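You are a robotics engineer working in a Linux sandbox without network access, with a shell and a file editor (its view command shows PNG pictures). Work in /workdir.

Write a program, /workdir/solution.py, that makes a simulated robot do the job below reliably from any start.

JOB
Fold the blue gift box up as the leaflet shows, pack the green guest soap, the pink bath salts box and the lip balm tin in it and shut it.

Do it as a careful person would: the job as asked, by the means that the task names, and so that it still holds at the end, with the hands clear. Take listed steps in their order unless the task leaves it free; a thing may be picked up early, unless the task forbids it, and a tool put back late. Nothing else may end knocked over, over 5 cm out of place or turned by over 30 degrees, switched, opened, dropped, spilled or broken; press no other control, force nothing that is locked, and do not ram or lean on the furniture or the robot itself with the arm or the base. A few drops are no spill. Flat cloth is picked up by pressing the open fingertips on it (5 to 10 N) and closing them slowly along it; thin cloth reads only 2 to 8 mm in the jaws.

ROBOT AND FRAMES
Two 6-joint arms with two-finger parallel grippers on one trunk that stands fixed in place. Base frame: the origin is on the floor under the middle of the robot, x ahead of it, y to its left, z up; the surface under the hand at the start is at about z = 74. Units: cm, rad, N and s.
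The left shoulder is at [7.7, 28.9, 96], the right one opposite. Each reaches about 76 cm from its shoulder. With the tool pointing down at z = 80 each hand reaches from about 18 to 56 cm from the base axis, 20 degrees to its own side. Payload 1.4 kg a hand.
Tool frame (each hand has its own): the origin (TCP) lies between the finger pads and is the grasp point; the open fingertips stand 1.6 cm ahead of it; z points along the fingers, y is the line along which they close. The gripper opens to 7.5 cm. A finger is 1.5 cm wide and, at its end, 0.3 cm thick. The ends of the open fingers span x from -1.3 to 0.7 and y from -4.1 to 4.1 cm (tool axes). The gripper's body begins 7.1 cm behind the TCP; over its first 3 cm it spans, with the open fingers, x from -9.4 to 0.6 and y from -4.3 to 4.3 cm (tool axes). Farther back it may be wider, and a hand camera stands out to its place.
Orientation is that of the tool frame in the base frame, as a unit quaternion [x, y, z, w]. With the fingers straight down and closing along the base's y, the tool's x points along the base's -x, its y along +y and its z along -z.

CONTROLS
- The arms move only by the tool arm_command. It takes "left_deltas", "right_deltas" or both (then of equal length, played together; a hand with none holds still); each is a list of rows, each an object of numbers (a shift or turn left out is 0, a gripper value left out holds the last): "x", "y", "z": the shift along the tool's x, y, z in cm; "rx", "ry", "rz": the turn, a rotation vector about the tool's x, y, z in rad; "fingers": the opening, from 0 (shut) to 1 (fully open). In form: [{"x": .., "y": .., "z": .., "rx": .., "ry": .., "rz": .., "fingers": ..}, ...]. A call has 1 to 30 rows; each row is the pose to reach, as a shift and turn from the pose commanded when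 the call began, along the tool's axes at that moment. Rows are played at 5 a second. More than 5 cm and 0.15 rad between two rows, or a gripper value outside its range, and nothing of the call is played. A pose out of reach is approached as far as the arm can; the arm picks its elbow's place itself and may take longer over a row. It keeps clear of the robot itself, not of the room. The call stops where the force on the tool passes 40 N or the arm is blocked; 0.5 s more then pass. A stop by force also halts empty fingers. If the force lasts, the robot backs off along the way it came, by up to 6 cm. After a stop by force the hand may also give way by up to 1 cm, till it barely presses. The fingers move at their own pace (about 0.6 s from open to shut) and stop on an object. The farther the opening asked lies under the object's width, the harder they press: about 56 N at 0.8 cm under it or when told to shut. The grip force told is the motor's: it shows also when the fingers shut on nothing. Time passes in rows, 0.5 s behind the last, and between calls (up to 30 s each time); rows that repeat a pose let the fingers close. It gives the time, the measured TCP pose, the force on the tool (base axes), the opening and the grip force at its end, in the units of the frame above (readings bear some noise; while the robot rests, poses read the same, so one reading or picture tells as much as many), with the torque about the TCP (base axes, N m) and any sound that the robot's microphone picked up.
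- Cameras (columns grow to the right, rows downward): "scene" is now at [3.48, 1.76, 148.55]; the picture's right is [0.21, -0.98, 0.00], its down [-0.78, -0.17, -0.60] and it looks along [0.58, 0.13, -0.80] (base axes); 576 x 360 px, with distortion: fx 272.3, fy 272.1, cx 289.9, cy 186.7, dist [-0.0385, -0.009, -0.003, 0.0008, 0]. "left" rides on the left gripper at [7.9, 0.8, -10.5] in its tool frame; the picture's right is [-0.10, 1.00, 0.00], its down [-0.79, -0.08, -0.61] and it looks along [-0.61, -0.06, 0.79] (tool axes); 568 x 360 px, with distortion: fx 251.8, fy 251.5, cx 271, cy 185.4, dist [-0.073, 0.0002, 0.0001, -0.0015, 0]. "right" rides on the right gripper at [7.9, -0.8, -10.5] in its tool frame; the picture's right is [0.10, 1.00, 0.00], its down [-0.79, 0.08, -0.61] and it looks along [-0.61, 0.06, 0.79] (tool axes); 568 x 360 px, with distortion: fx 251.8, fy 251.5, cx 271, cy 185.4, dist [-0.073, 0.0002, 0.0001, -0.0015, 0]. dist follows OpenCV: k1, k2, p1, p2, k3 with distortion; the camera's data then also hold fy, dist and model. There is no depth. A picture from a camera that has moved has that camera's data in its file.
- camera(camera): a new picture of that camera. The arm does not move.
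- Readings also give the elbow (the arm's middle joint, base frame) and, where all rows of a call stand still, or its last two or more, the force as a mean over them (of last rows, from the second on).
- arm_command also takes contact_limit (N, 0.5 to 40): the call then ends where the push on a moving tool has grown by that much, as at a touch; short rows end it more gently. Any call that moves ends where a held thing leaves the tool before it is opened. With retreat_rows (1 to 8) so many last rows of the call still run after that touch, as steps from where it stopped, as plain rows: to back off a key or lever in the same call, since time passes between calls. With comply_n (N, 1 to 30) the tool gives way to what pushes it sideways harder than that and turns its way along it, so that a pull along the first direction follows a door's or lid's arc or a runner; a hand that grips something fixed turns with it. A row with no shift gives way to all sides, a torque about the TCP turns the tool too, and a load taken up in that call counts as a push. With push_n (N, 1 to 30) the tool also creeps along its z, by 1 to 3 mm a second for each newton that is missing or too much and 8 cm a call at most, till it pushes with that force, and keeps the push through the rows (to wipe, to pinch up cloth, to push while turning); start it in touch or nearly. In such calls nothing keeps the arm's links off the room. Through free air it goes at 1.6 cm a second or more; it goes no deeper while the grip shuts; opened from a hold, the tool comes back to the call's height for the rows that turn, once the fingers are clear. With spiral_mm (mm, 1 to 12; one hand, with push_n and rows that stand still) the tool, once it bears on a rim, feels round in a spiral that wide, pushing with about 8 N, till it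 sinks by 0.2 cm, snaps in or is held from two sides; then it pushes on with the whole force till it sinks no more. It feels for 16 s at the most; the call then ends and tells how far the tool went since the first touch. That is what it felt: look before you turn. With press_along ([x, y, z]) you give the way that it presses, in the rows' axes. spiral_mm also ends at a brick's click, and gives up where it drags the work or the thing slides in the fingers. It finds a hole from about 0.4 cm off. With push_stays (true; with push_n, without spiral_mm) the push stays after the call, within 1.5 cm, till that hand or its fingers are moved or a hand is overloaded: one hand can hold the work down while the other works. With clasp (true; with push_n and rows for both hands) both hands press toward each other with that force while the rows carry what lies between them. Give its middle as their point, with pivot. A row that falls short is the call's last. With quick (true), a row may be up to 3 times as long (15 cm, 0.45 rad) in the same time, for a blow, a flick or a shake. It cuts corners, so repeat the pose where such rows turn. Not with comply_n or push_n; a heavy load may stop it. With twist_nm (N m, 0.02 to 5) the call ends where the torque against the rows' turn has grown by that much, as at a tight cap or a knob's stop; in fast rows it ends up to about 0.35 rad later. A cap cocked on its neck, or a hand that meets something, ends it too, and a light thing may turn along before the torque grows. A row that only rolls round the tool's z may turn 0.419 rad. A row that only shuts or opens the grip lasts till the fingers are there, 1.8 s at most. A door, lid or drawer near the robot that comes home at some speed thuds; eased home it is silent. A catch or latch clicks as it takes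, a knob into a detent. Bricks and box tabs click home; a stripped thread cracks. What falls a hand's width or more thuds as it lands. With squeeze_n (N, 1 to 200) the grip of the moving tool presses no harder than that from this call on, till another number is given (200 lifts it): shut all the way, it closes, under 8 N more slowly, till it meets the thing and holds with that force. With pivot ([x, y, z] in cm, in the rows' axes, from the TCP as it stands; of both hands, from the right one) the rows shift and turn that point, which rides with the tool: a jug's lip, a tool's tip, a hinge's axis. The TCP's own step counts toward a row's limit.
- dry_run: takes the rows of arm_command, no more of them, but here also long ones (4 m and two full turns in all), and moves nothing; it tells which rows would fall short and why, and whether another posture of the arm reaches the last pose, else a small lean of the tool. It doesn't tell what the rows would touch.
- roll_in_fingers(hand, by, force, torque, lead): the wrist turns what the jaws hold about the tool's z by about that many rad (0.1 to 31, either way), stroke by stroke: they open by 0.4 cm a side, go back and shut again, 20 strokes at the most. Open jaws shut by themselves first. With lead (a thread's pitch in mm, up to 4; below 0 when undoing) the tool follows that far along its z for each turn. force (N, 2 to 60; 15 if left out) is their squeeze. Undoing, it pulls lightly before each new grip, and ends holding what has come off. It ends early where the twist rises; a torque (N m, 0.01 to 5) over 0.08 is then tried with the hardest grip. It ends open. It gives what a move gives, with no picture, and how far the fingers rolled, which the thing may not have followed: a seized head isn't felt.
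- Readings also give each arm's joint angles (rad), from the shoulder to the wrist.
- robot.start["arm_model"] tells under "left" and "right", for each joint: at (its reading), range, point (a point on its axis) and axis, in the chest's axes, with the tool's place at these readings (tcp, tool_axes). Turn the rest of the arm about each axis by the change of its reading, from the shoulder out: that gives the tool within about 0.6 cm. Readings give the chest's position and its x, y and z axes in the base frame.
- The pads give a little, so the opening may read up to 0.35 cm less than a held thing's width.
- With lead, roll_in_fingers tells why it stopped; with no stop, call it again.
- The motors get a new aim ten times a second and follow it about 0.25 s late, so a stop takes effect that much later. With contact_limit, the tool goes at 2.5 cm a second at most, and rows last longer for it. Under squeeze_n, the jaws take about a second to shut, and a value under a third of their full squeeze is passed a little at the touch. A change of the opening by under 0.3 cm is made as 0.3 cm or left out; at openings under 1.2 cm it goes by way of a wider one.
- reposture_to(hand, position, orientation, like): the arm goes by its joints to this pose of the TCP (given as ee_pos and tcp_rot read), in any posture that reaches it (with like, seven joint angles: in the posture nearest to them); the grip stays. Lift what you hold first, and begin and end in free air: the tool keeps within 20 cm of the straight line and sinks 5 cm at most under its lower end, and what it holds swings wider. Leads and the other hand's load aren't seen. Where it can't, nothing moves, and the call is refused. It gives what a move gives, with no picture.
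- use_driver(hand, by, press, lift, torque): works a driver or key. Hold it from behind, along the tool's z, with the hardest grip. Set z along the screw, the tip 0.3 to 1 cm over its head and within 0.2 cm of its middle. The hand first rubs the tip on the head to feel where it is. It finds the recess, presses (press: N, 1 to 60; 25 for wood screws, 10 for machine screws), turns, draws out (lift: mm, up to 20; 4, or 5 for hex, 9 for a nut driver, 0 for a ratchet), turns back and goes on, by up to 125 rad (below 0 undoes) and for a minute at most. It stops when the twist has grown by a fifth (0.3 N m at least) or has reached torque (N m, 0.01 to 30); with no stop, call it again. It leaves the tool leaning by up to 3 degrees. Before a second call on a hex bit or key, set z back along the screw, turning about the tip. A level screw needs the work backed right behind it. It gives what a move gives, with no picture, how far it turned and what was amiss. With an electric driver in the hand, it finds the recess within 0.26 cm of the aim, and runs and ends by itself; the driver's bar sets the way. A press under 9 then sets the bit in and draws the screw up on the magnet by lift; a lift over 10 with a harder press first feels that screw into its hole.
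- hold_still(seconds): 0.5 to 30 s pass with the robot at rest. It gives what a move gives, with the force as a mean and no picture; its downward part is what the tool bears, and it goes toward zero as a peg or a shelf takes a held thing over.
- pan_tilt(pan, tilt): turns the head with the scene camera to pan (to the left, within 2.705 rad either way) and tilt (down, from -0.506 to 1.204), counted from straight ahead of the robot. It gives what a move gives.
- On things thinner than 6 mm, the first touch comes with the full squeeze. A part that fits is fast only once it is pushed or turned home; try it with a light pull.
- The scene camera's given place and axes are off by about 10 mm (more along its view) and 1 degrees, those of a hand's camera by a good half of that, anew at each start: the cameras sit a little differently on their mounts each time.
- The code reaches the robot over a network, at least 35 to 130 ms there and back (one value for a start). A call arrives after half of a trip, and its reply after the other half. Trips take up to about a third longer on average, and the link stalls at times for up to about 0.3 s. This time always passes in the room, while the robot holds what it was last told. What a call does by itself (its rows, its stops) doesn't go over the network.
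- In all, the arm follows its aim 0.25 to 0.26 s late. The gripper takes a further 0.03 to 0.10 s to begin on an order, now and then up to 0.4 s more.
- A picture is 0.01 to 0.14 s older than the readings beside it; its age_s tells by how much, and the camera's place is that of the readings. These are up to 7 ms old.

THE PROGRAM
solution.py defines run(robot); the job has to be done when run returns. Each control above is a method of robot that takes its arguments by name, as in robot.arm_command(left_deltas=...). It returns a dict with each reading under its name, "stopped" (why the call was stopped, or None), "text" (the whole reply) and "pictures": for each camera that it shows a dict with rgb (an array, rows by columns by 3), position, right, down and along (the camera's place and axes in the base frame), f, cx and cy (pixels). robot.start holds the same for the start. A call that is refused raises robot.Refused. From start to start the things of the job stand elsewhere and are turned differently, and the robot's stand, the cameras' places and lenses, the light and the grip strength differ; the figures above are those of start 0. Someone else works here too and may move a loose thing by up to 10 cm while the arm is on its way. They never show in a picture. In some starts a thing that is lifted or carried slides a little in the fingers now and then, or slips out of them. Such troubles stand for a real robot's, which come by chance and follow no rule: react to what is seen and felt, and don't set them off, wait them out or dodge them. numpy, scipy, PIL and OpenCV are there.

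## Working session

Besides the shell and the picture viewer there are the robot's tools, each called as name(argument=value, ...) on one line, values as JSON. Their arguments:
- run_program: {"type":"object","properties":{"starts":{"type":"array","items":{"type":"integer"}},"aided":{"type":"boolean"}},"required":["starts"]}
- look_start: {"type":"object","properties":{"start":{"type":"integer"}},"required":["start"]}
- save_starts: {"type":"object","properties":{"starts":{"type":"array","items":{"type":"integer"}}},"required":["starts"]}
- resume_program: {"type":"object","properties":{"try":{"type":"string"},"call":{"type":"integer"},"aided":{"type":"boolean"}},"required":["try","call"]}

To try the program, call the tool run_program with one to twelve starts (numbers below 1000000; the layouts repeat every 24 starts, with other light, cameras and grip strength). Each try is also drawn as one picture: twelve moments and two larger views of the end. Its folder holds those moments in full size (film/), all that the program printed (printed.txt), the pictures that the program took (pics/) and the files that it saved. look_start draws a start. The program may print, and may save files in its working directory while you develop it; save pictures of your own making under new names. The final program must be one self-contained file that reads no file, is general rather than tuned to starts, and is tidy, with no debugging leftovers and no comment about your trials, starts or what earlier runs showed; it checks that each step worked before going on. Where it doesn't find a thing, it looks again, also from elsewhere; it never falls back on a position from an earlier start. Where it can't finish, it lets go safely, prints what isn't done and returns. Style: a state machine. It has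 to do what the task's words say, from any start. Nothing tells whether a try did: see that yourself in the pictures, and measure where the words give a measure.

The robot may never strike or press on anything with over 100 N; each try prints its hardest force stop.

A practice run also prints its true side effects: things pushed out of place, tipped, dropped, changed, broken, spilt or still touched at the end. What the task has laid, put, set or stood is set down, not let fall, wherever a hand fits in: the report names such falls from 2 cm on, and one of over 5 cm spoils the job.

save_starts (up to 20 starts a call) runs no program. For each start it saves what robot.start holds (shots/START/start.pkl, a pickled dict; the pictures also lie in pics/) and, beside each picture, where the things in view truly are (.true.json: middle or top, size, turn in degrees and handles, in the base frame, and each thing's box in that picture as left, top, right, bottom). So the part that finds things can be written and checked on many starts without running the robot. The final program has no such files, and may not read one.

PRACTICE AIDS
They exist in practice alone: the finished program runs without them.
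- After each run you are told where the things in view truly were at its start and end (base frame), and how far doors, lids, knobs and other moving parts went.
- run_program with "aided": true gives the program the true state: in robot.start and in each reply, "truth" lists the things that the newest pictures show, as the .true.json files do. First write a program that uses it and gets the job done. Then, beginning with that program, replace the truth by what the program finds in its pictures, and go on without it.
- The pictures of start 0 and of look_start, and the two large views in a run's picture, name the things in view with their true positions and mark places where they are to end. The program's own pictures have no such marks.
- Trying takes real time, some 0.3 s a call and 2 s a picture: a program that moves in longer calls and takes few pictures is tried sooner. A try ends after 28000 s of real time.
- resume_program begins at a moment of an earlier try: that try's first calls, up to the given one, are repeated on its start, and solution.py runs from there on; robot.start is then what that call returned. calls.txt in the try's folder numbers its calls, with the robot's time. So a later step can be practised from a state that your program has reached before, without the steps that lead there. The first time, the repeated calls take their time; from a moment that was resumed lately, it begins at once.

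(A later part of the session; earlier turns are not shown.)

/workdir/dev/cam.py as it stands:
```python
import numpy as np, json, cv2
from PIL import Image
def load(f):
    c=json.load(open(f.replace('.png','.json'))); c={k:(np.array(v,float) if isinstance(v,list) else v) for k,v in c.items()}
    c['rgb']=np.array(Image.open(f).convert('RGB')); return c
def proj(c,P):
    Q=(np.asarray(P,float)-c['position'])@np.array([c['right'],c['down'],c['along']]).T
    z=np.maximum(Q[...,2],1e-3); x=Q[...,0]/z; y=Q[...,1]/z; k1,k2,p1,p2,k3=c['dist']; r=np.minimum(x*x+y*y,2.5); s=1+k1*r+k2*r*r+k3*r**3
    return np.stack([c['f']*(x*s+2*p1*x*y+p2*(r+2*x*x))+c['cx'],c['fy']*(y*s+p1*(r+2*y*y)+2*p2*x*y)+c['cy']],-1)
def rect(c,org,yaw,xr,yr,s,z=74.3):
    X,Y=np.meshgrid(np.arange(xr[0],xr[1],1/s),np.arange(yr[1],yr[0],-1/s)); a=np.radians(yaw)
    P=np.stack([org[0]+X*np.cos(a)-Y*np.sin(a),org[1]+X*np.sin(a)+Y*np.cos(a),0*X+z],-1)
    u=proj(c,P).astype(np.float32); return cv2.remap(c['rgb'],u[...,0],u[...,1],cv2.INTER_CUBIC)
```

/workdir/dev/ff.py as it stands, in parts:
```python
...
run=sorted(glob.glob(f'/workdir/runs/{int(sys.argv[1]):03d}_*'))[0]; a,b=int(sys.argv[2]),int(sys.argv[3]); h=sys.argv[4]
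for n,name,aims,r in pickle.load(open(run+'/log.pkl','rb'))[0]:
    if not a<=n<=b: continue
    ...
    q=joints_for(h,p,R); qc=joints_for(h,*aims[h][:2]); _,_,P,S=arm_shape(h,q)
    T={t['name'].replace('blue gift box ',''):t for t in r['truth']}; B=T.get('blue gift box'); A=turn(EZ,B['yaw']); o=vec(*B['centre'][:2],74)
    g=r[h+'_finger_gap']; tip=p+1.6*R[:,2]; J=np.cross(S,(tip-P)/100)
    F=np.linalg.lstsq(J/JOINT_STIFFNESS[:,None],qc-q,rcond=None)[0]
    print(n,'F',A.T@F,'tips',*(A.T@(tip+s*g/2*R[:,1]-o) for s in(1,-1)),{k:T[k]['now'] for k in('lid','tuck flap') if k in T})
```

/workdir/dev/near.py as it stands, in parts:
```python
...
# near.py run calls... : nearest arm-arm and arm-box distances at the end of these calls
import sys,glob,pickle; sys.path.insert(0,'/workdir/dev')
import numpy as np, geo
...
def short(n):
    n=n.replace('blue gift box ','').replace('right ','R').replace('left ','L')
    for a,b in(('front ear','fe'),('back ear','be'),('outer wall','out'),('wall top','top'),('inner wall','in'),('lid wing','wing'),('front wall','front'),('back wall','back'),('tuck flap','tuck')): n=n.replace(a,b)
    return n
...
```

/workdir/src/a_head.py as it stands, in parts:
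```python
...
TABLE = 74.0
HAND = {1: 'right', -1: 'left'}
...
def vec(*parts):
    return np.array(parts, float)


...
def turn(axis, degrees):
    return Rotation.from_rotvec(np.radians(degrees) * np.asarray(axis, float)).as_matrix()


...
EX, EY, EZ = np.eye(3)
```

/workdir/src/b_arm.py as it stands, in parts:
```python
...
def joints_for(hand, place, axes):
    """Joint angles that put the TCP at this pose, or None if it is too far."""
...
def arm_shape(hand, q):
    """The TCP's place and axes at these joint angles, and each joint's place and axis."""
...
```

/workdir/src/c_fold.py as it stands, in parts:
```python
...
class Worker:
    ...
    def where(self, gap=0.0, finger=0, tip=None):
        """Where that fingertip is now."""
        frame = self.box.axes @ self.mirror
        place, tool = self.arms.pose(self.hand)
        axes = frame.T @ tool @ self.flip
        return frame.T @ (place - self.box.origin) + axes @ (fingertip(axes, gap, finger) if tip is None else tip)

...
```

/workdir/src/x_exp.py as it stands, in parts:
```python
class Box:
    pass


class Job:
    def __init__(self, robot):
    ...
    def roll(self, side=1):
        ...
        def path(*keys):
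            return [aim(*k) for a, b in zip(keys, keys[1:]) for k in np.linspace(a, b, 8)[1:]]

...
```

View /tmp/m.png

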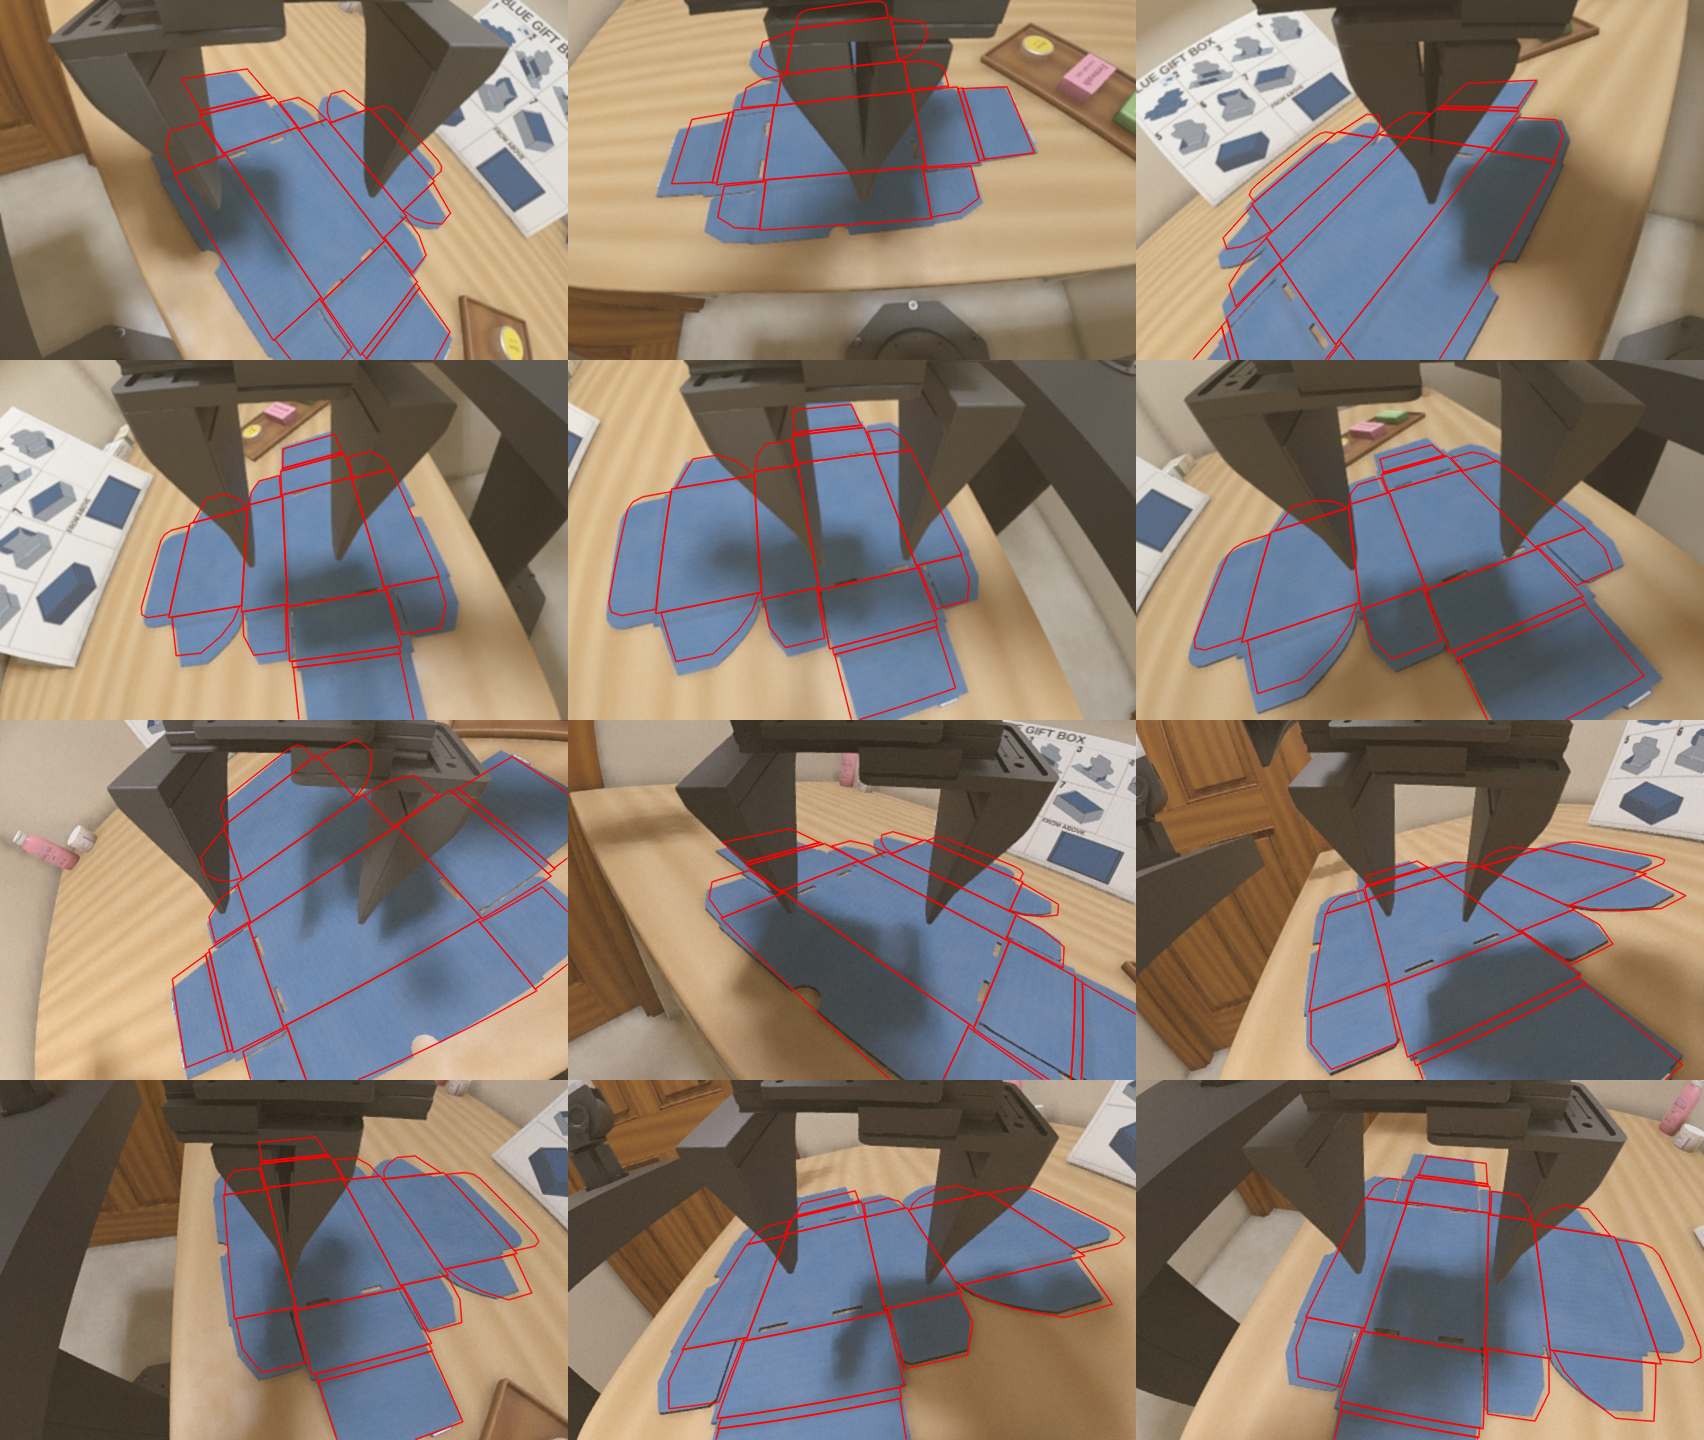

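```bash
cd /workdir; cat > src/c_card.py <<'E'
# ---------------------------------------------------------------- the card

CARD = 0.3
Panel = namedtuple('Panel', 'parent hinge axis outline')


def oblong(left, right, front, back):
    return [(left, front), (right, front), (right, back), (left, back)]


def whole(half):
    """The outline whose right half is given."""
    return half + [(-x, y) for x, y in half[::-1]]


def cut_blank():
    ear = [(9.5, 6.15), (15.0, 6.3), (15.0, 10.3), (12.6, 11.7), (9.5, 12.0)]
    panels = {'floor': Panel(None, None, None, oblong(-9.83, 9.83, -5.9, 5.9)),
              'front': Panel('floor', (0, -5.9), -EX, oblong(-9.5, 9.5, -12.15, -5.9)),
              'back': Panel('floor', (0, 5.9), EX, oblong(-9.5, 9.5, 5.9, 12.19)),
              'lid': Panel('back', (0, 12.19), EX, oblong(-8.68, 8.68, 12.19, 23.68)),
              'tuck': Panel('lid', (0, 23.68), EX, whole([(8.2, 23.68), (8.2, 27.6), (7.6, 28.9), (6.4, 29.4)]))}
    for side, name in HAND.items():
        for part, parent, hinge, outline in (
                ('front ear', 'front', 9.5, [(x, -y) for x, y in ear]),
                ('back ear', 'back', 9.5, ear),
                ('outer wall', 'floor', 9.83, oblong(9.83, 16.13, -6, 6)),
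                ('wall top', name + ' outer wall', 16.13, oblong(16.13, 16.79, -5.7, 5.7)),
                ('inner wall', name + ' wall top', 16.79, [(16.79, -5.6), (22.9, -5.3), (22.9, 5.3), (16.79, 5.6)]),
                ('wing', 'lid', 8.68, [(8.68, 12.5), (10.5, 13.3), (12.3, 14.9), (14.05, 17.5), (14.05, 21.2), (8.68, 23.1)])):
            panels[f'{name} {part}'] = Panel(parent, (side * hinge, 0), -side * EY, [(side * x, y) for x, y in outline])
    return panels


PANELS = cut_blank()


def rim(outline, spacing=.4):
    """Points round a panel's upper and lower edge, and the edge's direction at each."""
    points, ways = [], []
    for a, b in zip(np.array(outline), np.roll(outline, -1, 0)):
        count = int(np.linalg.norm(b - a) / spacing) + 1
        for part in (np.arange(count) + .5) / count:
            points += [(*(a + part * (b - a)), z) for z in (0, CARD)]
            ways += 2 * [(*(b - a) / np.linalg.norm(b - a), 0)]
    return np.array(points), np.array(ways)


RIMS = {name: rim(panel.outline) for name, panel in PANELS.items()}


def placements(folds):
    """Rotation and shift of each panel in the box's frame, with the creases folded by these angles."""
    placed = {}
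    for name, panel in PANELS.items():
        spin, shift = placed.get(panel.parent, (np.eye(3), np.zeros(3)))
        if folds.get(name):
            fold, hinge = turn(panel.axis, folds[name]), vec(*panel.hinge, CARD / 2)
            spin, shift = spin @ fold, shift + spin @ (hinge - fold @ hinge)
        placed[name] = spin, shift
    return placed


class Box:
    """Where the card lies and how far its creases are folded."""

    def __init__(self, x, y, yaw, folds=()):
        self.x, self.y, self.yaw, self.folds = x, y, yaw, dict(folds)

    @property
    def origin(self):
        return vec(self.x, self.y, TABLE)

    @property
    def axes(self):
        return turn(EZ, self.yaw)

    def panels(self):
        axes, origin = self.axes, self.origin
        return {name: (axes @ spin, origin + axes @ shift) for name, (spin, shift) in placements(self.folds).items()}

    def rim(self, ahead=0.0):
        """All rim points in the base frame, each moved along its edge by `ahead`."""
        return np.concatenate([(RIMS[name][0] + ahead * RIMS[name][1]) @ spin.T + shift
                               for name, (spin, shift) in self.panels().items()])

    def faces(self):
        """The flat faces that bound the card."""
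        for name, (spin, shift) in self.panels().items():
            low, high = (np.array([(*corner, z) for corner in PANELS[name].outline]) @ spin.T + shift for z in (0, CARD))
            yield low
            yield high
            yield from np.stack([low, high, np.roll(high, 1, 0), np.roll(low, 1, 0)], 1)


E
cat > src/d_sight.py <<'E'
# ---------------------------------------------------------------- sight


class View:
    """A picture with its camera."""

    def __init__(self, picture):
        self.place = np.array(picture['position'], float)
        self.axes = np.array([picture['right'], picture['down'], picture['along']], float).T
        self.focal, self.centre = vec(picture['f'], picture['fy']), vec(picture['cx'], picture['cy'])
        self.dist = np.array(picture['dist'], float)
        self.rgb = np.asarray(picture['rgb'], np.float32)
        red, _, blue = cv2.GaussianBlur(self.rgb, (0, 0), .6).transpose(2, 0, 1)
        self.blue = (blue - red) / (blue + red + 10)

    def pixels(self, points, pose=None):
        place, axes = pose or (self.place, self.axes)
        local = (points - place) @ axes
        x, y = np.moveaxis(local[..., :2] / np.maximum(local[..., 2:], 1), -1, 0)
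        k1, k2, p1, p2, k3 = self.dist
        r = np.minimum(x * x + y * y, 2.5)
        gain = 1 + r * (k1 + r * (k2 + r * k3))
        bent = x * gain + 2 * p1 * x * y + p2 * (r + 2 * x * x), y * gain + 2 * p2 * x * y + p1 * (r + 2 * y * y)
        return np.stack(bent, -1) * self.focal + self.centre

    def at(self, image, pixels):
        """The image's values at these pixels (rows by columns by 2); NaN outside the picture."""
        return cv2.remap(image, pixels.astype(np.float32), None, cv2.INTER_LINEAR, borderValue=(np.nan,) * 3)

    def paint(self, faces, zoom=1):
        """The mask of these flat faces."""
        mask = np.zeros(np.multiply(self.blue.shape, zoom), np.uint8)
        for face in faces:
            ends = np.roll(face, -1, 0)
            outline = (face[:, None] + np.linspace(0, 1, 6, endpoint=False)[:, None] * (ends - face)[:, None]).reshape(-1, 3)
            corners = np.clip((self.pixels(outline) + .5) * zoom - .5, -2e4, 2e4)
            cv2.fillPoly(mask, [np.round(16 * corners).astype(np.int32)], 1, shift=4)
        return mask

    def outline(self, box):
        """Which of the card's rim points lie on its outline in this view, their pixels and outward normals."""
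        points = self.pixels(box.rim())
        along = self.pixels(box.rim(.05)) - points
        normals = along[:, ::-1] * (1, -1) / (np.linalg.norm(along, axis=1, keepdims=True) + 1e-9)
        mask = self.paint(box.faces(), 4).astype(np.float32)
        probes = points[:, None] + vec(-2, -.4, .4, 2)[:, None] * normals[:, None]
        free = self.at(mask, (probes + .5) * 4 - .5) < .5
        behind, before = free[:, :2].all(1), free[:, 2:].all(1)
        index = np.flatnonzero(behind != before)
        return index, points[index], normals[index] * np.where(before, 1, -1)[index, None]

    def edges(self, box, reach):
        """For rim points on the outline: the nearest pixel within reach where blue card meets bare wood."""
        index, points, normals = self.outline(box)
        steps = np.arange(-reach - 3, reach + 3.1, .5)
        profile = self.at(self.blue, points[:, None] + steps[:, None] * normals[:, None])
        inner, outer = profile[:, :-12], profile[:, 12:]
        excess = (profile[:, 6:-6] - (inner + outer) / 2, profile[:, 7:-5] - (inner + outer)[:, :-1 or None].mean() * 0 - (inner + outer) / 2) if False else None
        middle = (inner + outer)[:, :-1] / 2
        here, beyond = profile[:, 6:-7] - middle, profile[:, 7:-6] - middle
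        crossing = (here >= 0) & (beyond < 0) & (inner[:, :-1] > .08) & (outer[:, :-1] < -.16)
        offset = steps[6:-7] + .5 * here / np.maximum(here - beyond, 1e-6)
        offset = np.where(crossing, offset, np.inf)
        offset = offset[np.arange(len(index)), np.abs(offset).argmin(1)]
        found = np.isfinite(offset)
        return index[found], points[found] + offset[found, None] * normals[found], normals[found]


E
sed -i '/excess = /d' src/d_sight.py
mv src/c_fold.py src/f_fold.py; python3 - <<'E'
import re
s=open('/workdir/src/x_exp.py').read().replace("class Box:\n    pass\n\n\n","").replace("Box()","Box(0,0,0)")
open('/workdir/src/x_exp.py','w').write(s)
E
cat > dev/L.py <<'E'
import glob,pickle,json,sys
for _f in sorted(glob.glob('/workdir/src/[a-w]*.py')): exec(compile(open(_f).read(),_f,'exec'))
sys.path.insert(0,'/workdir/dev')
from cam import load
from PIL import Image
np.set_printoptions(precision=2, suppress=True, linewidth=200)
def rundir(n,s=None): return sorted(glob.glob(f'/workdir/runs/{int(n):03d}_start{"*" if s is None else s}'))[0]
def runlog(d): return {e[0]:e for e in pickle.load(open(d+'/log.pkl','rb'))[0]}
def tbox(r):
    T={t['name']:t for t in r['truth']}; t=T['blue gift box']
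    f={}
    for n,x in T.items():
        if 'now' in x: f[n.replace('blue gift box ','').replace('front wall','front').replace('back wall','back').replace('tuck flap','tuck').replace('lid wing','wing')]=x['now']
    return Box(*t['centre'][:2],t['yaw'],f)
def nudge(place,axes,d): return place+axes@d[:3], axes@Rotation.from_rotvec(np.radians(d[3:])).as_matrix()
def pnp(v,box,reaches=(25,14,7,3,2)):
    P=box.rim()
    for reach in reaches:
        i,u,n=v.edges(box,reach)
        f=lambda d:((v.pixels(P[i],nudge(v.place,v.axes,d))-u)*n).sum(1)
        s=least_squares(f,np.zeros(6),loss='cauchy',f_scale=max(.5,reach/5)); v.place,v.axes=nudge(v.place,v.axes,s.x)
    return len(i),np.median(abs(s.fun)),np.sqrt(np.diag(np.linalg.inv(s.jac.T@s.jac)))
E
cat > /tmp/v2.py <<'E'
exec(open('/workdir/dev/L.py').read())
out=[]; acc=[]
X,Y=np.meshgrid(np.arange(-25,25,.04),np.arange(31,-14,-.04)); G=np.stack([X,Y,0*X+.3],-1)
for st in (9,5,14):
    d=rundir(59,st); log=runlog(d); box=tbox(log[3][3]); box.folds={}
    for f in sorted(glob.glob(d+'/pics/*.png')):
        n,h=f.split('/')[-1][:-4].split('_')
        if int(n)==0: continue
        v=View(load(f)); p0,a0=v.place,v.axes
        k,m,sd=pnp(v,box)
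        dd=np.r_[a0.T@(v.place-p0),np.degrees(Rotation.from_matrix(a0.T@v.axes).as_rotvec())]
        if st==9: print(n,h,k,round(m,2),dd,sd.max().round(2))
        out.append((st,int(n),h,log[int(n)][3],p0,a0,v.place,v.axes,k,m))
        if h!='scene' and m<.6:
            u=v.pixels(G@box.axes.T+box.origin); acc.append(v.at(v.rgb,u).astype(np.float16))
pickle.dump(out,open('/tmp/cal.pkl','wb'))
A=np.array(acc[::2]); M=np.zeros(A.shape[1:],np.uint8)
for r in range(0,A.shape[1],50):
    B=A[:,r:r+50].astype(np.float32); B[B.sum(-1)<300]=np.nan; M[r:r+50]=np.nan_to_num(np.nanmedian(B,0))
Image.fromarray(M).save('/tmp/blank.png')
E
time python3 -W ignore /tmp/v2.py
```

```text
003 scene 512 0.16 [-0.38  1.36 -0.7   0.09  0.46  0.21] 0.45
005 left 207 0.16 [ 0.41 -0.58  1.21 -2.07 -2.24  0.77] 0.3
008 left 151 0.24 [ 0.18 -1.01  1.64 -2.66 -1.01  2.41] 0.31
010 left 187 0.19 [-0.   -0.84  1.72 -3.19 -0.67  1.7 ] 0.31
012 left 254 0.24 [ 0.09 -0.98  1.77 -3.31 -0.95  1.79] 0.26
014 left 272 0.2 [-0.58 -0.81  1.38 -3.12 -0.57  0.73] 0.12
017 left 297 0.17 [ 0.03 -0.49  1.68 -1.58  0.07  3.47] 0.19
019 left 213 0.17 [-0.27 -0.12  1.3  -1.93  0.51  2.14] 0.16
021 left 238 0.21 [-0.33  0.26  1.25 -1.27  1.14  2.09] 0.19
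024 left 254 0.19 [-0.2   0.26  1.41 -0.6   0.56  2.81] 0.15
026 left 231 0.16 [-0.08  0.57  1.21  0.52  0.7   2.42] 0.15
028 left 142 0.13 [-0.01  0.62  1.26  0.7   0.57  2.41] 0.16
031 left 278 0.22 [ 0.22  0.34  1.53  1.67 -0.47  2.76] 0.07
033 left 246 0.19 [0.05 0.58 1.34 1.18 0.48 2.32] 0.11
035 left 144 0.16 [-0.02  0.52  1.15  0.58  0.65  2.34] 0.24
038 left 210 0.19 [-0.08  0.69  1.27  0.82  0.86  2.29] 0.19
040 left 284 0.17 [ 0.21  0.66  1.39  1.57 -0.48  2.33] 0.07
042 left 294 0.18 [0.19 0.8  1.13 1.11 0.37 2.34] 0.14
044 left 270 0.2 [ 0.22  0.69  1.41  1.88 -0.64  2.13] 0.11
048 right 157 0.13 [-0.13 -0.95  0.2  -2.42 -0.2   2.37] 0.14
051 right 307 0.22 [ 0.63 -1.05  0.23 -2.45 -1.39  2.78] 0.18
053 right 333 0.2 [ 0.81 -0.73  0.19 -1.87 -2.46  1.21] 0.1
055 right 259 0.18 [ 1.08 -0.55  0.03 -1.96 -2.48  1.97] 0.16
058 right 287 0.26 [ 0.77 -0.69  0.27 -1.61 -2.57  0.78] 0.1
060 right 301 0.23 [ 0.95  0.1  -0.3  -0.65 -3.67  1.54] 0.1
062 right 307 0.17 [ 0.65 -0.39  0.01 -0.47 -2.65  0.2 ] 0.06
065 right 282 0.15 [ 1.04 -0.2   0.27 -0.72 -3.32  0.94] 0.09
067 right 326 0.22 [ 1.27  0.2   0.09 -0.65 -3.68  1.54] 0.15
069 right 309 0.17 [ 1.11 -0.08  0.44 -0.73 -3.62  0.93] 0.11
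071 right 307 0.17 [ 1.46  0.24  0.27 -0.98 -3.9   1.96] 0.14
074 right 292 0.15 [ 0.98 -0.01  0.19 -0.05 -3.49  0.63] 0.09
076 right 256 0.15 [ 0.77 -0.26  0.15  0.44 -3.05  0.25] 0.07
078 right 235 0.15 [ 0.81  0.09  0.07 -0.07 -3.5   1.31] 0.1Traceback (most recent call last):
  File "/tmp/v2.py", line 13, in <module>
    out.append((st,int(n),h,log[int(n)][3],p0,a0,v.place,v.axes,k,m))
                            ~~~^^^^^^^^
KeyError: 78

real	0m9.525s
user	0m8.736s
sys	0m0.850s
```

```bash
cd /workdir; python3 - <<'E'
s=open('/tmp/v2.py').read()
s=s.replace("    for f in sorted(glob.glob(d+'/pics/*.png')):","    cams=iter([e[3] for e in log.values() if e[1]=='camera'])\n    for f in sorted(glob.glob(d+'/pics/*.png')):").replace("log[int(n)][3]","next(cams)").replace("if st==9: print","if st==0: print")
open('/tmp/v2.py','w').write(s)
E
python3 -W ignore /tmp/v2.py; head -12 runs/059_start9/calls.txt; tail -3 runs/059_start9/calls.txt; python3 -c "
import pickle
L=pickle.load(open('runs/059_start9/log.pkl','rb'))[0]
print([e[0] for e in L if e[1]=='camera']); print(L[2][3].keys())"; ls runs/059_start9/pics/*.png | sed 's/.*pics.//' | tr '\n' ' '
```

```text
1 2.4 s arm_command
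2 3.7 s pan_tilt
3 3.8 s camera
4 6.9 s arm_command
5 7.0 s camera
6 8.9 s arm_command
7 9.0 s camera
8 10.9 s arm_command
9 11.0 s camera
10 12.1 s arm_command
11 12.2 s camera
12 13.7 s arm_command
75 76.7 s arm_command
76 76.8 s camera
77 81.9 s arm_command
[3, 5, 7, 9, 11, 13, 15, 17, 19, 21, 23, 25, 27, 29, 31, 33, 35, 37, 39, 42, 44, 46, 48, 50, 52, 54, 56, 58, 60, 62, 64, 66, 68, 70, 72, 74, 76]
dict_keys(['stopped', 'taken', 'truth'])
000_left.png 000_right.png 000_scene.png 003_scene.png 005_left.png 008_left.png 010_left.png 012_left.png 014_left.png 017_left.png 019_left.png 021_left.png 024_left.png 026_left.png 028_left.png 031_left.png 033_left.png 035_left.png 038_left.png 040_left.png 042_left.png 044_left.png 048_right.png 051_right.png 053_right.png 055_right.png 058_right.png 060_right.png 062_right.png 065_right.png 067_right.png 069_right.png 071_right.png 074_right.png 076_right.png 078_right.png 081_right.png 083_right.png 085_right.png 087_right.png Traceback (most recent call last):
  File "/tmp/v2.py", line 11, in <module>
    k,m,sd=pnp(v,box)
           ~~~^^^^^^^
  File "<string>", line 22, in pnp
    ainv = _umath_linalg.inv(a, signature=signature)
    raise LinAlgError("Singular matrix")
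numpy.linalg.LinAlgError: Singular matrix
```

View /tmp/blank.png

```text
The path /tmp/blank.png does not exist. Please provide a valid path.
```

```bash
cd /workdir; python3 - <<'E'
s=open('/tmp/v2.py').read()
s=s.replace("iter([e[3] for e in log.values() if e[1]=='camera'])","iter([log[e[0]-1][3] for e in log.values() if e[1]=='camera'])").replace("if st==0: print","if k<120 or m>.3 or int(n)<12: print")
s=s.replace("print(n,h,k,round(m,2),dd,sd.max().round(2))","print(st,n,h,k,round(m,2),dd,sd.max().round(2),np.percentile(v.blue,[3,20,50,80,97]))")
open('/tmp/v2.py','w').write(s)
E
sed -i 's/np.linalg.inv(s.jac.T@s.jac)/np.linalg.pinv(s.jac.T@s.jac)/' dev/L.py; python3 -W ignore /tmp/v2.py
```

```text
9 003 scene 512 0.16 [-0.38  1.36 -0.7   0.09  0.46  0.21] 0.45 [-0.39 -0.23 -0.13 -0.04  0.19]
9 005 left 207 0.16 [ 0.41 -0.58  1.21 -2.07 -2.24  0.77] 0.3 [-0.39 -0.2  -0.12  0.18  0.22]
9 008 left 151 0.24 [ 0.18 -1.01  1.64 -2.66 -1.01  2.41] 0.31 [-0.28 -0.2  -0.13  0.05  0.22]
9 010 left 187 0.19 [-0.   -0.84  1.72 -3.19 -0.67  1.7 ] 0.31 [-0.3  -0.21 -0.16  0.16  0.22]
5 003 scene 515 0.17 [ 0.51  0.94 -1.11  0.6   0.41  0.68] 0.51 [-0.41 -0.23 -0.13 -0.05  0.18]
5 005 left 247 0.16 [-0.61 -0.08  1.18 -0.07  0.81 -0.81] 0.16 [-0.42 -0.21 -0.1   0.17  0.21]
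5 007 left 336 0.2 [-0.57 -0.36  1.45 -0.32  0.94 -0.1 ] 0.1 [-0.44 -0.26 -0.18 -0.03  0.21]
5 010 left 311 0.2 [-0.69 -0.39  1.51 -0.53  0.93 -0.21] 0.12 [-0.44 -0.25 -0.19 -0.07  0.2 ]
5 053 right 110 0.25 [-0.87  0.36  0.78  0.61  0.73 -0.78] 0.28 [-0.41 -0.17 -0.11  0.13  0.25]
5 064 right 86 0.14 [-0.3  -0.56  0.9  -0.49  1.6  -0.05] 0.2 [-0.4  -0.27 -0.16 -0.05  0.24]
5 067 right 97 0.14 [-0.86  0.15  0.65 -0.65  1.45 -0.14] 0.29 [-0.4  -0.28 -0.16 -0.07  0.24]
5 076 right 112 0.12 [-0.7  -0.23  0.56 -0.31  1.53  0.28] 0.12 [-0.4  -0.17 -0.14  0.13  0.24]
5 085 right 119 0.16 [-0.27 -0.34  0.78 -0.85  1.83 -0.  ] 0.18 [-0.29 -0.18 -0.12  0.18  0.25]
14 003 scene 36 0.1 [-0.8   1.36 -0.95 -0.13  0.55 -0.02] 3.78 [-0.38 -0.17 -0.06  0.01  0.23]
14 005 left 13 0.01 [ 93.   177.44 170.77 102.58  60.81 -76.16] 109393.43 [-0.37 -0.16 -0.05  0.21  0.26]
14 007 left 44 0.11 [-0.37 -0.48 -1.65  0.31  1.35 -3.57] 0.65 [-0.39 -0.17 -0.12  0.03  0.26]
14 010 left 41 0.07 [ 0.31  0.14 -1.28 -0.51 -0.07 -3.83] 0.95 [-0.28 -0.16 -0.11  0.19  0.26]
14 012 left 35 0.05 [-0.31 -1.01 -0.76 -0.99 -0.02 -4.74] 1.2 [-0.37 -0.16 -0.11  0.21  0.26]
14 015 left 46 0.14 [ 0.28 -0.46 -1.08 -1.26 -0.56 -2.73] 0.64 [-0.23 -0.15 -0.09  0.03  0.26]
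14 017 left 0 nan [-14.45   7.6   18.83  44.64  16.57 -12.14] 0.0 [-0.36 -0.16 -0.11 -0.01  0.26]
14 019 left 71 0.13 [-1.26 -1.11 -0.82 -1.86  1.39 -4.83] 0.49 [-0.25 -0.16 -0.12  0.16  0.26]
14 022 left 51 0.06 [ 0.65 -3.25  0.2  -6.91  0.36 -0.45] 0.99 [-0.2  -0.15 -0.12  0.    0.26]
14 024 left 46 0.1 [-1.87 -0.34 -0.7  -2.55  3.39 -2.71] 0.71 [-0.25 -0.15 -0.1   0.04  0.26]
14 026 left 39 0.09 [-1.99 -0.17 -0.21 -1.92  4.2  -1.74] 6.53 [-0.26 -0.15 -0.1   0.05  0.26]
14 029 left 35 0.08 [-1.2  -0.35 -1.03 -2.48  2.8  -1.28] 0.98 [-0.26 -0.15 -0.08  0.21  0.26]
14 031 left 53 0.08 [-2.77 30.4  -4.27 30.21  6.94 14.05] 39.4 [-0.18 -0.14 -0.09  0.14  0.26]
14 033 left 34 0.1 [-1.31  0.18 -0.96 -1.33  3.64 -1.23] 0.73 [-0.19 -0.13 -0.03  0.24  0.27]
14 036 left 27 0.11 [-1.68  0.36 -0.51 -1.04  4.54 -1.76] 1.59 [-0.18 -0.14 -0.09  0.19  0.26]
14 038 left 36 0.06 [-1.32  0.04 -0.99 -1.46  3.78 -1.57] 0.91 [-0.2  -0.14 -0.05  0.24  0.27]
14 040 left 0 nan [-5.82 25.59 25.93 47.25  0.87 13.9 ] 0.0 [-0.17 -0.13 -0.06  0.23  0.26]
14 043 left 44 0.25 [  3.02  -4.13  -1.22 -10.75  -7.45  -4.91] 0.39 [-0.22 -0.16 -0.1   0.17  0.26]
14 045 left 37 0.14 [-3.05  0.73  0.26 -0.15  5.81 -0.31] 4.68 [-0.18 -0.13 -0.06  0.15  0.26]
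14 049 right 40 0.08 [ 0.13 -1.49 -0.2  -2.49 -0.74 -0.51] 0.5 [-0.18 -0.15 -0.05  0.24  0.26]
14 052 right 67 0.14 [-0.69 -1.62  0.11 -2.76  0.52 -0.23] 0.94 [-0.3  -0.17 -0.09 -0.    0.25]
14 054 right 62 0.08 [ 0.32 -1.58 -0.29 -2.57 -0.88 -0.25] 0.32 [-0.24 -0.17 -0.13  0.2   0.26]
14 056 right 74 0.13 [-0.04 -1.48 -0.62 -2.11 -0.47 -0.8 ] 0.26 [-0.38 -0.17 -0.12  0.09  0.26]
14 059 right 52 0.09 [ 0.39 -1.11 -0.48 -1.52 -1.25 -1.07] 0.29 [-0.38 -0.16 -0.07  0.23  0.26]
14 061 right 45 0.08 [ 1.39 -2.18  0.71 -1.4  -3.76 -3.24] 5.37 [-0.38 -0.17 -0.07  0.22  0.26]
14 063 right 75 0.2 [ 0.97 -0.84 -0.49 -0.96 -1.94 -1.43] 0.73 [-0.39 -0.18 -0.12  0.11  0.26]
14 066 right 26 0.05 [ 0.37 -1.02 -0.49 -1.22 -1.36 -1.31] 0.38 [-0.4  -0.17 -0.04  0.23  0.26]
14 068 right 41 0.09 [ 0.1  -0.24 -1.02  0.04 -1.23 -1.13] 1.03 [-0.4  -0.25 -0.14  0.    0.25]
14 071 right 26 0.11 [-0.27 -0.67 -0.32  0.01 -1.07 -1.42] 2.99 [-0.4  -0.28 -0.14 -0.05  0.25]
14 073 right 58 0.17 [ 0.22 -0.87 -0.85 -0.13 -1.59 -1.55] 0.45 [-0.4  -0.33 -0.12  0.23  0.26]
14 075 right 18 0.09 [ 0.49 -0.66 -0.64 -0.33 -2.06 -1.16] 1.83 [-0.4  -0.16 -0.12  0.2   0.26]
14 077 right 80 0.19 [ 0.54 -0.79 -0.54 -0.81 -2.01 -0.89] 0.32 [-0.36 -0.15 -0.1   0.03  0.26]
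14 080 right 64 0.14 [ 0.6  -0.63 -0.38 -0.54 -2.04 -1.39] 0.42 [-0.37 -0.15 -0.1   0.2   0.26]
14 082 right 92 0.1 [ 0.59 -0.8  -0.58 -1.11 -2.07 -0.42] 0.49 [-0.36 -0.15 -0.09  0.07  0.26]
14 084 right 52 0.11 [ 0.39 -0.47 -0.86  0.12 -1.92 -0.88] 0.44 [-0.4  -0.18 -0.13  0.02  0.26]
14 087 right 50 0.12 [ 0.49 -0.49 -0.67  0.28 -2.02 -1.36] 0.38 [-0.39 -0.15 -0.11  0.2   0.26]
14 089 right 36 0.17 [ 0.38 -0.35 -0.84  0.41 -1.84 -0.52] 0.37 [-0.36 -0.16 -0.08  0.21  0.26]
```

View /tmp/blank.png

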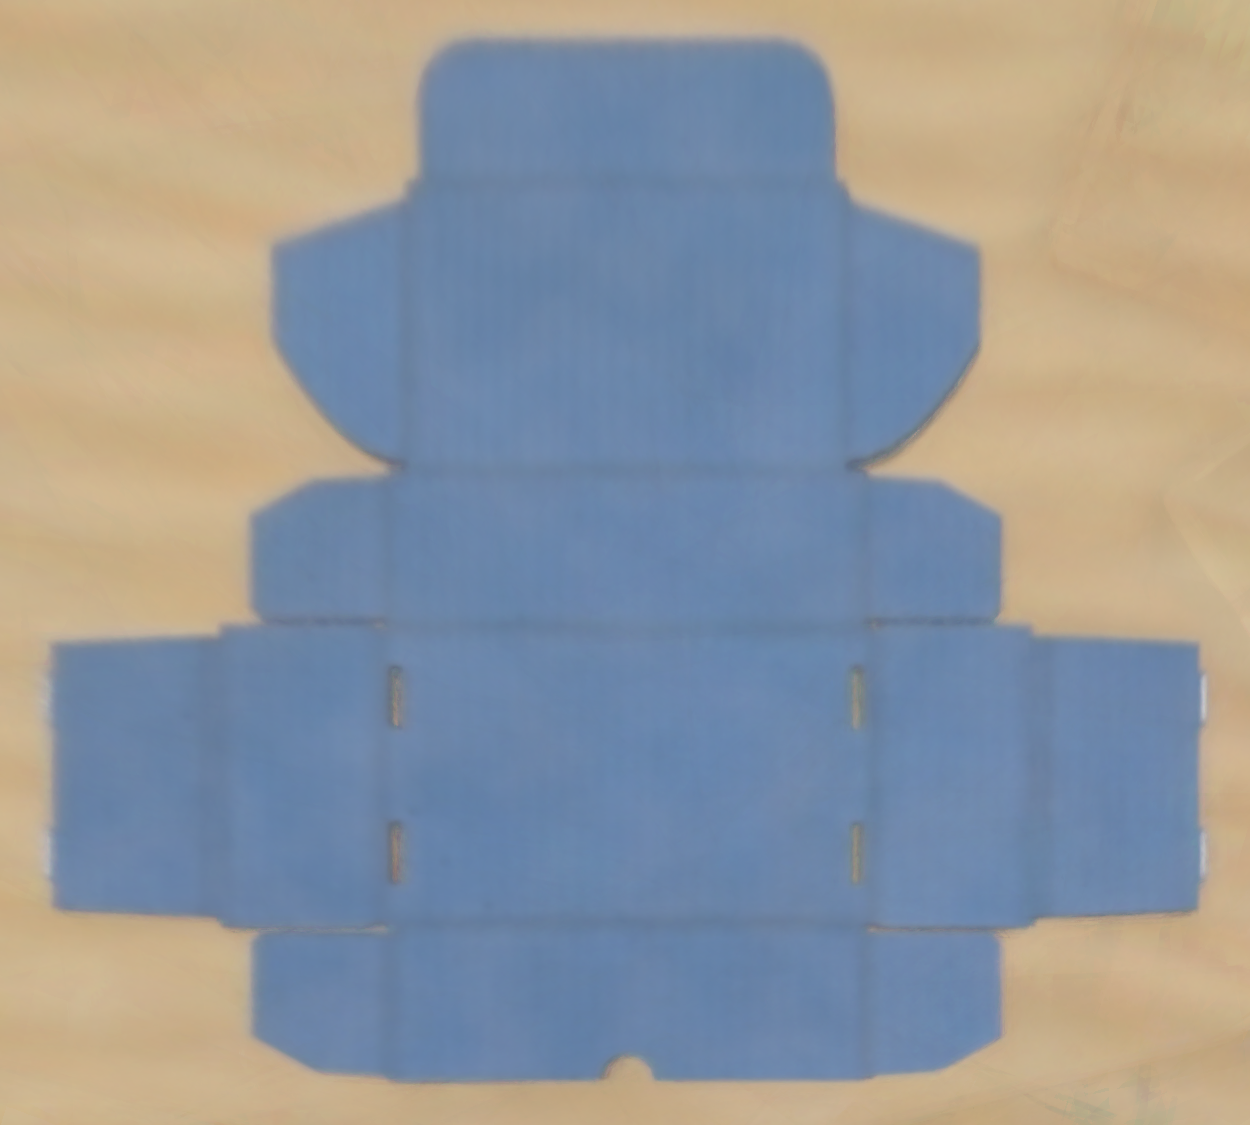

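```bash
cd /workdir; python3 - <<'E'
s=open('src/c_card.py').read()
s=s.replace("ear = [(9.5, 6.15), (15.0, 6.3), (15.0, 10.3), (12.6, 11.7), (9.5, 12.0)]","ear = [(9.5, 6.2), (14.6, 6.2), (15.0, 6.6), (15.0, 10.35), (12.6, 11.72), (9.5, 11.9)]")
s=s.replace("oblong(-9.5, 9.5, -12.15, -5.9)","whole([(9.5, -5.9), (9.5, -12.17), (1.0, -12.17), (.75, -11.5), (.3, -11.22)])")
s=s.replace("whole([(8.2, 23.68), (8.2, 27.6), (7.6, 28.9), (6.4, 29.4)])","whole([(8.3, 23.68), (8.25, 27.3), (7.9, 28.4), (7.1, 29.15), (6.1, 29.42)])")
s=s.replace("oblong(16.13, 16.79, -5.7, 5.7)","oblong(16.13, 16.79, -5.6, 5.6)")
s=s.replace("[(8.68, 12.5), (10.5, 13.3), (12.3, 14.9), (14.05, 17.5), (14.05, 21.2), (8.68, 23.1)]","wing")
s=s.replace("    panels = {'floor'","    wing = [(8.68, 12.45), (9.6, 12.6), (11.15, 13.5), (12.7, 15.2), (14.13, 17.3), (14.13, 21.1), (8.68, 23.0)]\n    panels = {'floor'")
open('src/c_card.py','w').write(s)
s=open('src/d_sight.py').read()
s=s.replace("""        red, _, blue = cv2.GaussianBlur(self.rgb, (0, 0), .6).transpose(2, 0, 1)
        self.blue = (blue - red) / (blue + red + 10)
""","""        red, _, blue = cv2.GaussianBlur(self.rgb, (0, 0), .6).transpose(2, 0, 1)
        hue, light = (blue - red) / (blue + red + 10), blue + red
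        card = np.median(hue[hue >= np.percentile(hue, 98)])
        warm = (hue < card - .33) & (light > np.median(light))
        wood = np.median(hue[warm]) if warm.any() else card - .42
        self.blue = (hue - wood) / (card - wood)  # 0 on lit wood, 1 on lit card
        self.bare = self.blue - .2 * light / np.percentile(light, 80) + .03  # below 0 on wood, lit or in shade
""")
s=s.replace("""        profile = self.at(self.blue, points[:, None] + steps[:, None] * normals[:, None])
""","""        line = points[:, None] + steps[:, None] * normals[:, None]
        profile = self.at(self.blue, line)
""").replace("(inner[:, :-1] > .08) & (outer[:, :-1] < -.16)","(inner[:, :-1] > .6) & (self.at(self.bare, line)[:, 12:-1] < 0)")
open('src/d_sight.py','w').write(s)
s=open('/tmp/v2.py').read()
s=s[:s.index("A=np.array(acc")].replace("if h!='scene' and m<.6","if 0").replace(" or int(n)<12"," or int(n)<4")
open('/tmp/v2.py','w').write(s)
E
python3 -W ignore /tmp/v2.py
cat > /tmp/v3.py <<'E'
exec(open('/workdir/dev/L.py').read())
D=pickle.load(open('/tmp/cal.pkl','rb'))
def Q(r,h): return np.array(r[h+'_joint angles'])
for st in (9,5,14):
  for h in ('left','right'):
    E=[e for e in D if e[0]==st and e[2]==h and e[8]>100 and e[9]<.35]
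    rows=[]
    for e in E:
        r=e[3]; p,R=np.array(r[h+'_ee_pos']),Rotation.from_quat(r[h+'_tcp_rot']).as_matrix()
        rows.append((joints_for(h,p,R),p,R,R.T@(e[4]-p),R.T@e[5],e[6],e[7]))
    def model(x,q,p,R,c,A):
        p0,R0=arm_shape(h,q)[:2]; p1,R1=arm_shape(h,q+np.radians(x[:6]))[:2]
        p1=p+p1-p0; R1=R1@R0.T@R
        cp,cA=nudge(p1+R1@c,R1@A,x[6:12]); return cp,cA,p1,R1
    def res(x):
        o=[]
        for q,p,R,c,A,tp,tA in rows:
            cp,cA,_,_=model(x,q,p,R,c,A); G=turn(EZ,x[14]); o0=vec(42,14,74)
            tp2=G@(tp-o0)+o0+(x[12],x[13],0); o.append(np.r_[cp-tp2,.5*np.degrees(Rotation.from_matrix(cA@(G@tA).T).as_rotvec())])
        return np.r_[np.ravel(o),x[6:12]*.15,x[12:15]*(2,2,.4),x[:6]*.02]
    s=least_squares(res,np.zeros(15),loss='soft_l1',f_scale=.2); r=s.fun[:6*len(rows)].reshape(-1,6)
    print(st,h,len(rows),'dq',s.x[:6],'cam',s.x[6:12],'box',s.x[12:],'rms',r.std(0))
    err=np.array([model(s.x,*w[:5])[2]-w[1] for w in rows]); print('    tcp err mean',err.mean(0),'sd',err.std(0))
E
python3 /tmp/v3.py
```

```text
9 003 scene 529 0.17 [-0.37  1.19 -0.83 -0.03  0.45  0.22] 0.44 [-0.4  -0.02  0.22  0.42  0.97]
5 003 scene 522 0.22 [ 0.53  0.81 -1.24  0.5   0.4   0.67] 0.51 [-0.44 -0.01  0.22  0.42  0.97]
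14 003 scene 538 0.21 [ 0.15  1.14 -1.09 -0.22 -0.06  0.17] 0.45 [-0.5  -0.    0.25  0.42  0.96]
14 024 left 310 0.34 [-1.53 -0.39 -1.17 -2.27  3.21 -2.76] 0.12 [-0.27 -0.03  0.11  0.45  0.98]
9 left 18 dq [ 0.94 -0.69  1.11 -2.21  1.64 -1.15] cam [-0.13 -0.    1.33 -0.4   0.01  0.07] box [ 0.33 -0.03 -0.29] rms [0.08 0.12 0.12 0.1  0.08 0.07]
    tcp err mean [ 0.33 -0.18  0.  ] sd [0.13 0.11 0.27]
9 right 18 dq [ 0.71 -0.24  1.25 -2.81  1.71  2.43] cam [-0.24 -0.07 -0.22  0.08  0.16  0.27] box [0.24 0.16 0.98] rms [0.14 0.12 0.06 0.08 0.07 0.09]
    tcp err mean [ 0.16  0.51 -0.28] sd [0.12 0.13 0.15]
5 left 18 dq [-0.53  0.28 -0.27  0.5  -0.36  0.5 ] cam [-0.42 -0.32  1.12 -0.43 -0.11  0.01] box [-0.04  0.02 -0.02] rms [0.09 0.07 0.08 0.06 0.08 0.07]
    tcp err mean [-0.03  0.18 -0.05] sd [0.09 0.06 0.06]
5 right 18 dq [-0.49  0.49  0.23  0.22 -0.62 -0.81] cam [-0.1   0.24  0.61 -0.75  0.2   0.14] box [-0.03 -0.   -0.74] rms [0.1  0.09 0.12 0.07 0.1  0.08]
    tcp err mean [ 0.02 -0.39 -0.51] sd [0.06 0.05 0.07]
14 left 18 dq [-0.19 -0.65  1.43 -3.03 -0.71  2.41] cam [ 0.02 -0.07 -1.12 -0.54  0.24  0.13] box [ 0.74 -0.02 -0.56] rms [0.1  0.07 0.15 0.07 0.08 0.09]
    tcp err mean [ 0.32 -0.33 -0.14] sd [0.13 0.15 0.2 ]
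14 right 18 dq [ 0.74 -0.21  1.53 -2.51  1.77  0.63] cam [-0.   -0.54 -0.95 -0.43 -0.29 -0.14] box [0.1  0.12 0.16] rms [0.13 0.08 0.11 0.08 0.08 0.09]
    tcp err mean [ 0.07  0.26 -0.44] sd [0.08 0.14 0.19]
```

```bash
cd /workdir; cat > /tmp/v4.py <<'E'
exec(open('/workdir/dev/L.py').read())
for st in (9,5,14):
  log=runlog(rundir(59,st))
  for h in ('left','right'):
    E=[];P=[];F=[]
    for k,e in log.items():
        if e[1]=='camera' and k>3 and (k<41)==(h=='left'):
            a=log[k-1][2][h]; r=log[k-1][3]; p,R=np.array(r[h+'_ee_pos']),Rotation.from_quat(r[h+'_tcp_rot']).as_matrix()
            q=joints_for(h,p,R); E.append(np.r_[1000*(q-joints_for(h,a[0],a[1]))]); P.append(p-a[0]); F.append(1000*(q-r[h+'_joint angles'][:6]))
    print(st,h,'dq mrad mean',np.mean(E,0).round(0),'sd',np.std(E,0).round(0),'pos',np.mean(P,0),np.std(P,0),'ik',np.abs(F).max(0).round(0))
print(r['chest position'],r['chest axes'])
E
python3 /tmp/v4.py
```

```text
9 left dq mrad mean [ 0. -3.  3.  0.  0.  2.] sd [4. 5. 6. 5. 2. 3.] pos [-0.09  0.04  0.01] [0.12 0.1  0.09] ik [   2.    3. 2490. 2236. 1661. 3315.]
9 right dq mrad mean [-1.  0. -0.  1. -0. -2.] sd [ 3.  7. 10.  6.  3.  4.] pos [-0.01 -0.04 -0.02] [0.13 0.14 0.14] ik [   2.    3. 2462. 2545. 1966. 2804.]
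5 left dq mrad mean [-0. -2.  3. -1.  1.  0.] sd [3. 3. 4. 6. 3. 3.] pos [-0.06  0.04 -0.02] [0.06 0.08 0.07] ik [   2.    2. 2717. 2733. 1754. 3307.]
5 right dq mrad mean [-0.  1.  1.  0.  0. -0.] sd [2. 3. 7. 5. 2. 2.] pos [ 0.   -0.04 -0.06] [0.07 0.06 0.1 ] ik [   1.    2. 2051. 2000. 1848. 3055.]
14 left dq mrad mean [-1. -1.  5. -5. -1.  0.] sd [2. 3. 4. 4. 2. 3.] pos [-0.06  0.04 -0.07] [0.07 0.06 0.06] ik [   2.    1. 2648. 2604. 1832. 3374.]
14 right dq mrad mean [1. 1. 0. 0. 0. 1.] sd [1. 3. 5. 4. 2. 3.] pos [-0.05  0.02 -0.05] [0.06 0.09 0.06] ik [   1.    5. 2293. 2346. 1902. 2711.]
[0.01, -0.01, 96.01] [[1.0, 0.0, 0.0], [0.0, 1.0, 0.0], [0.0, 0.0, 1.0]]
```

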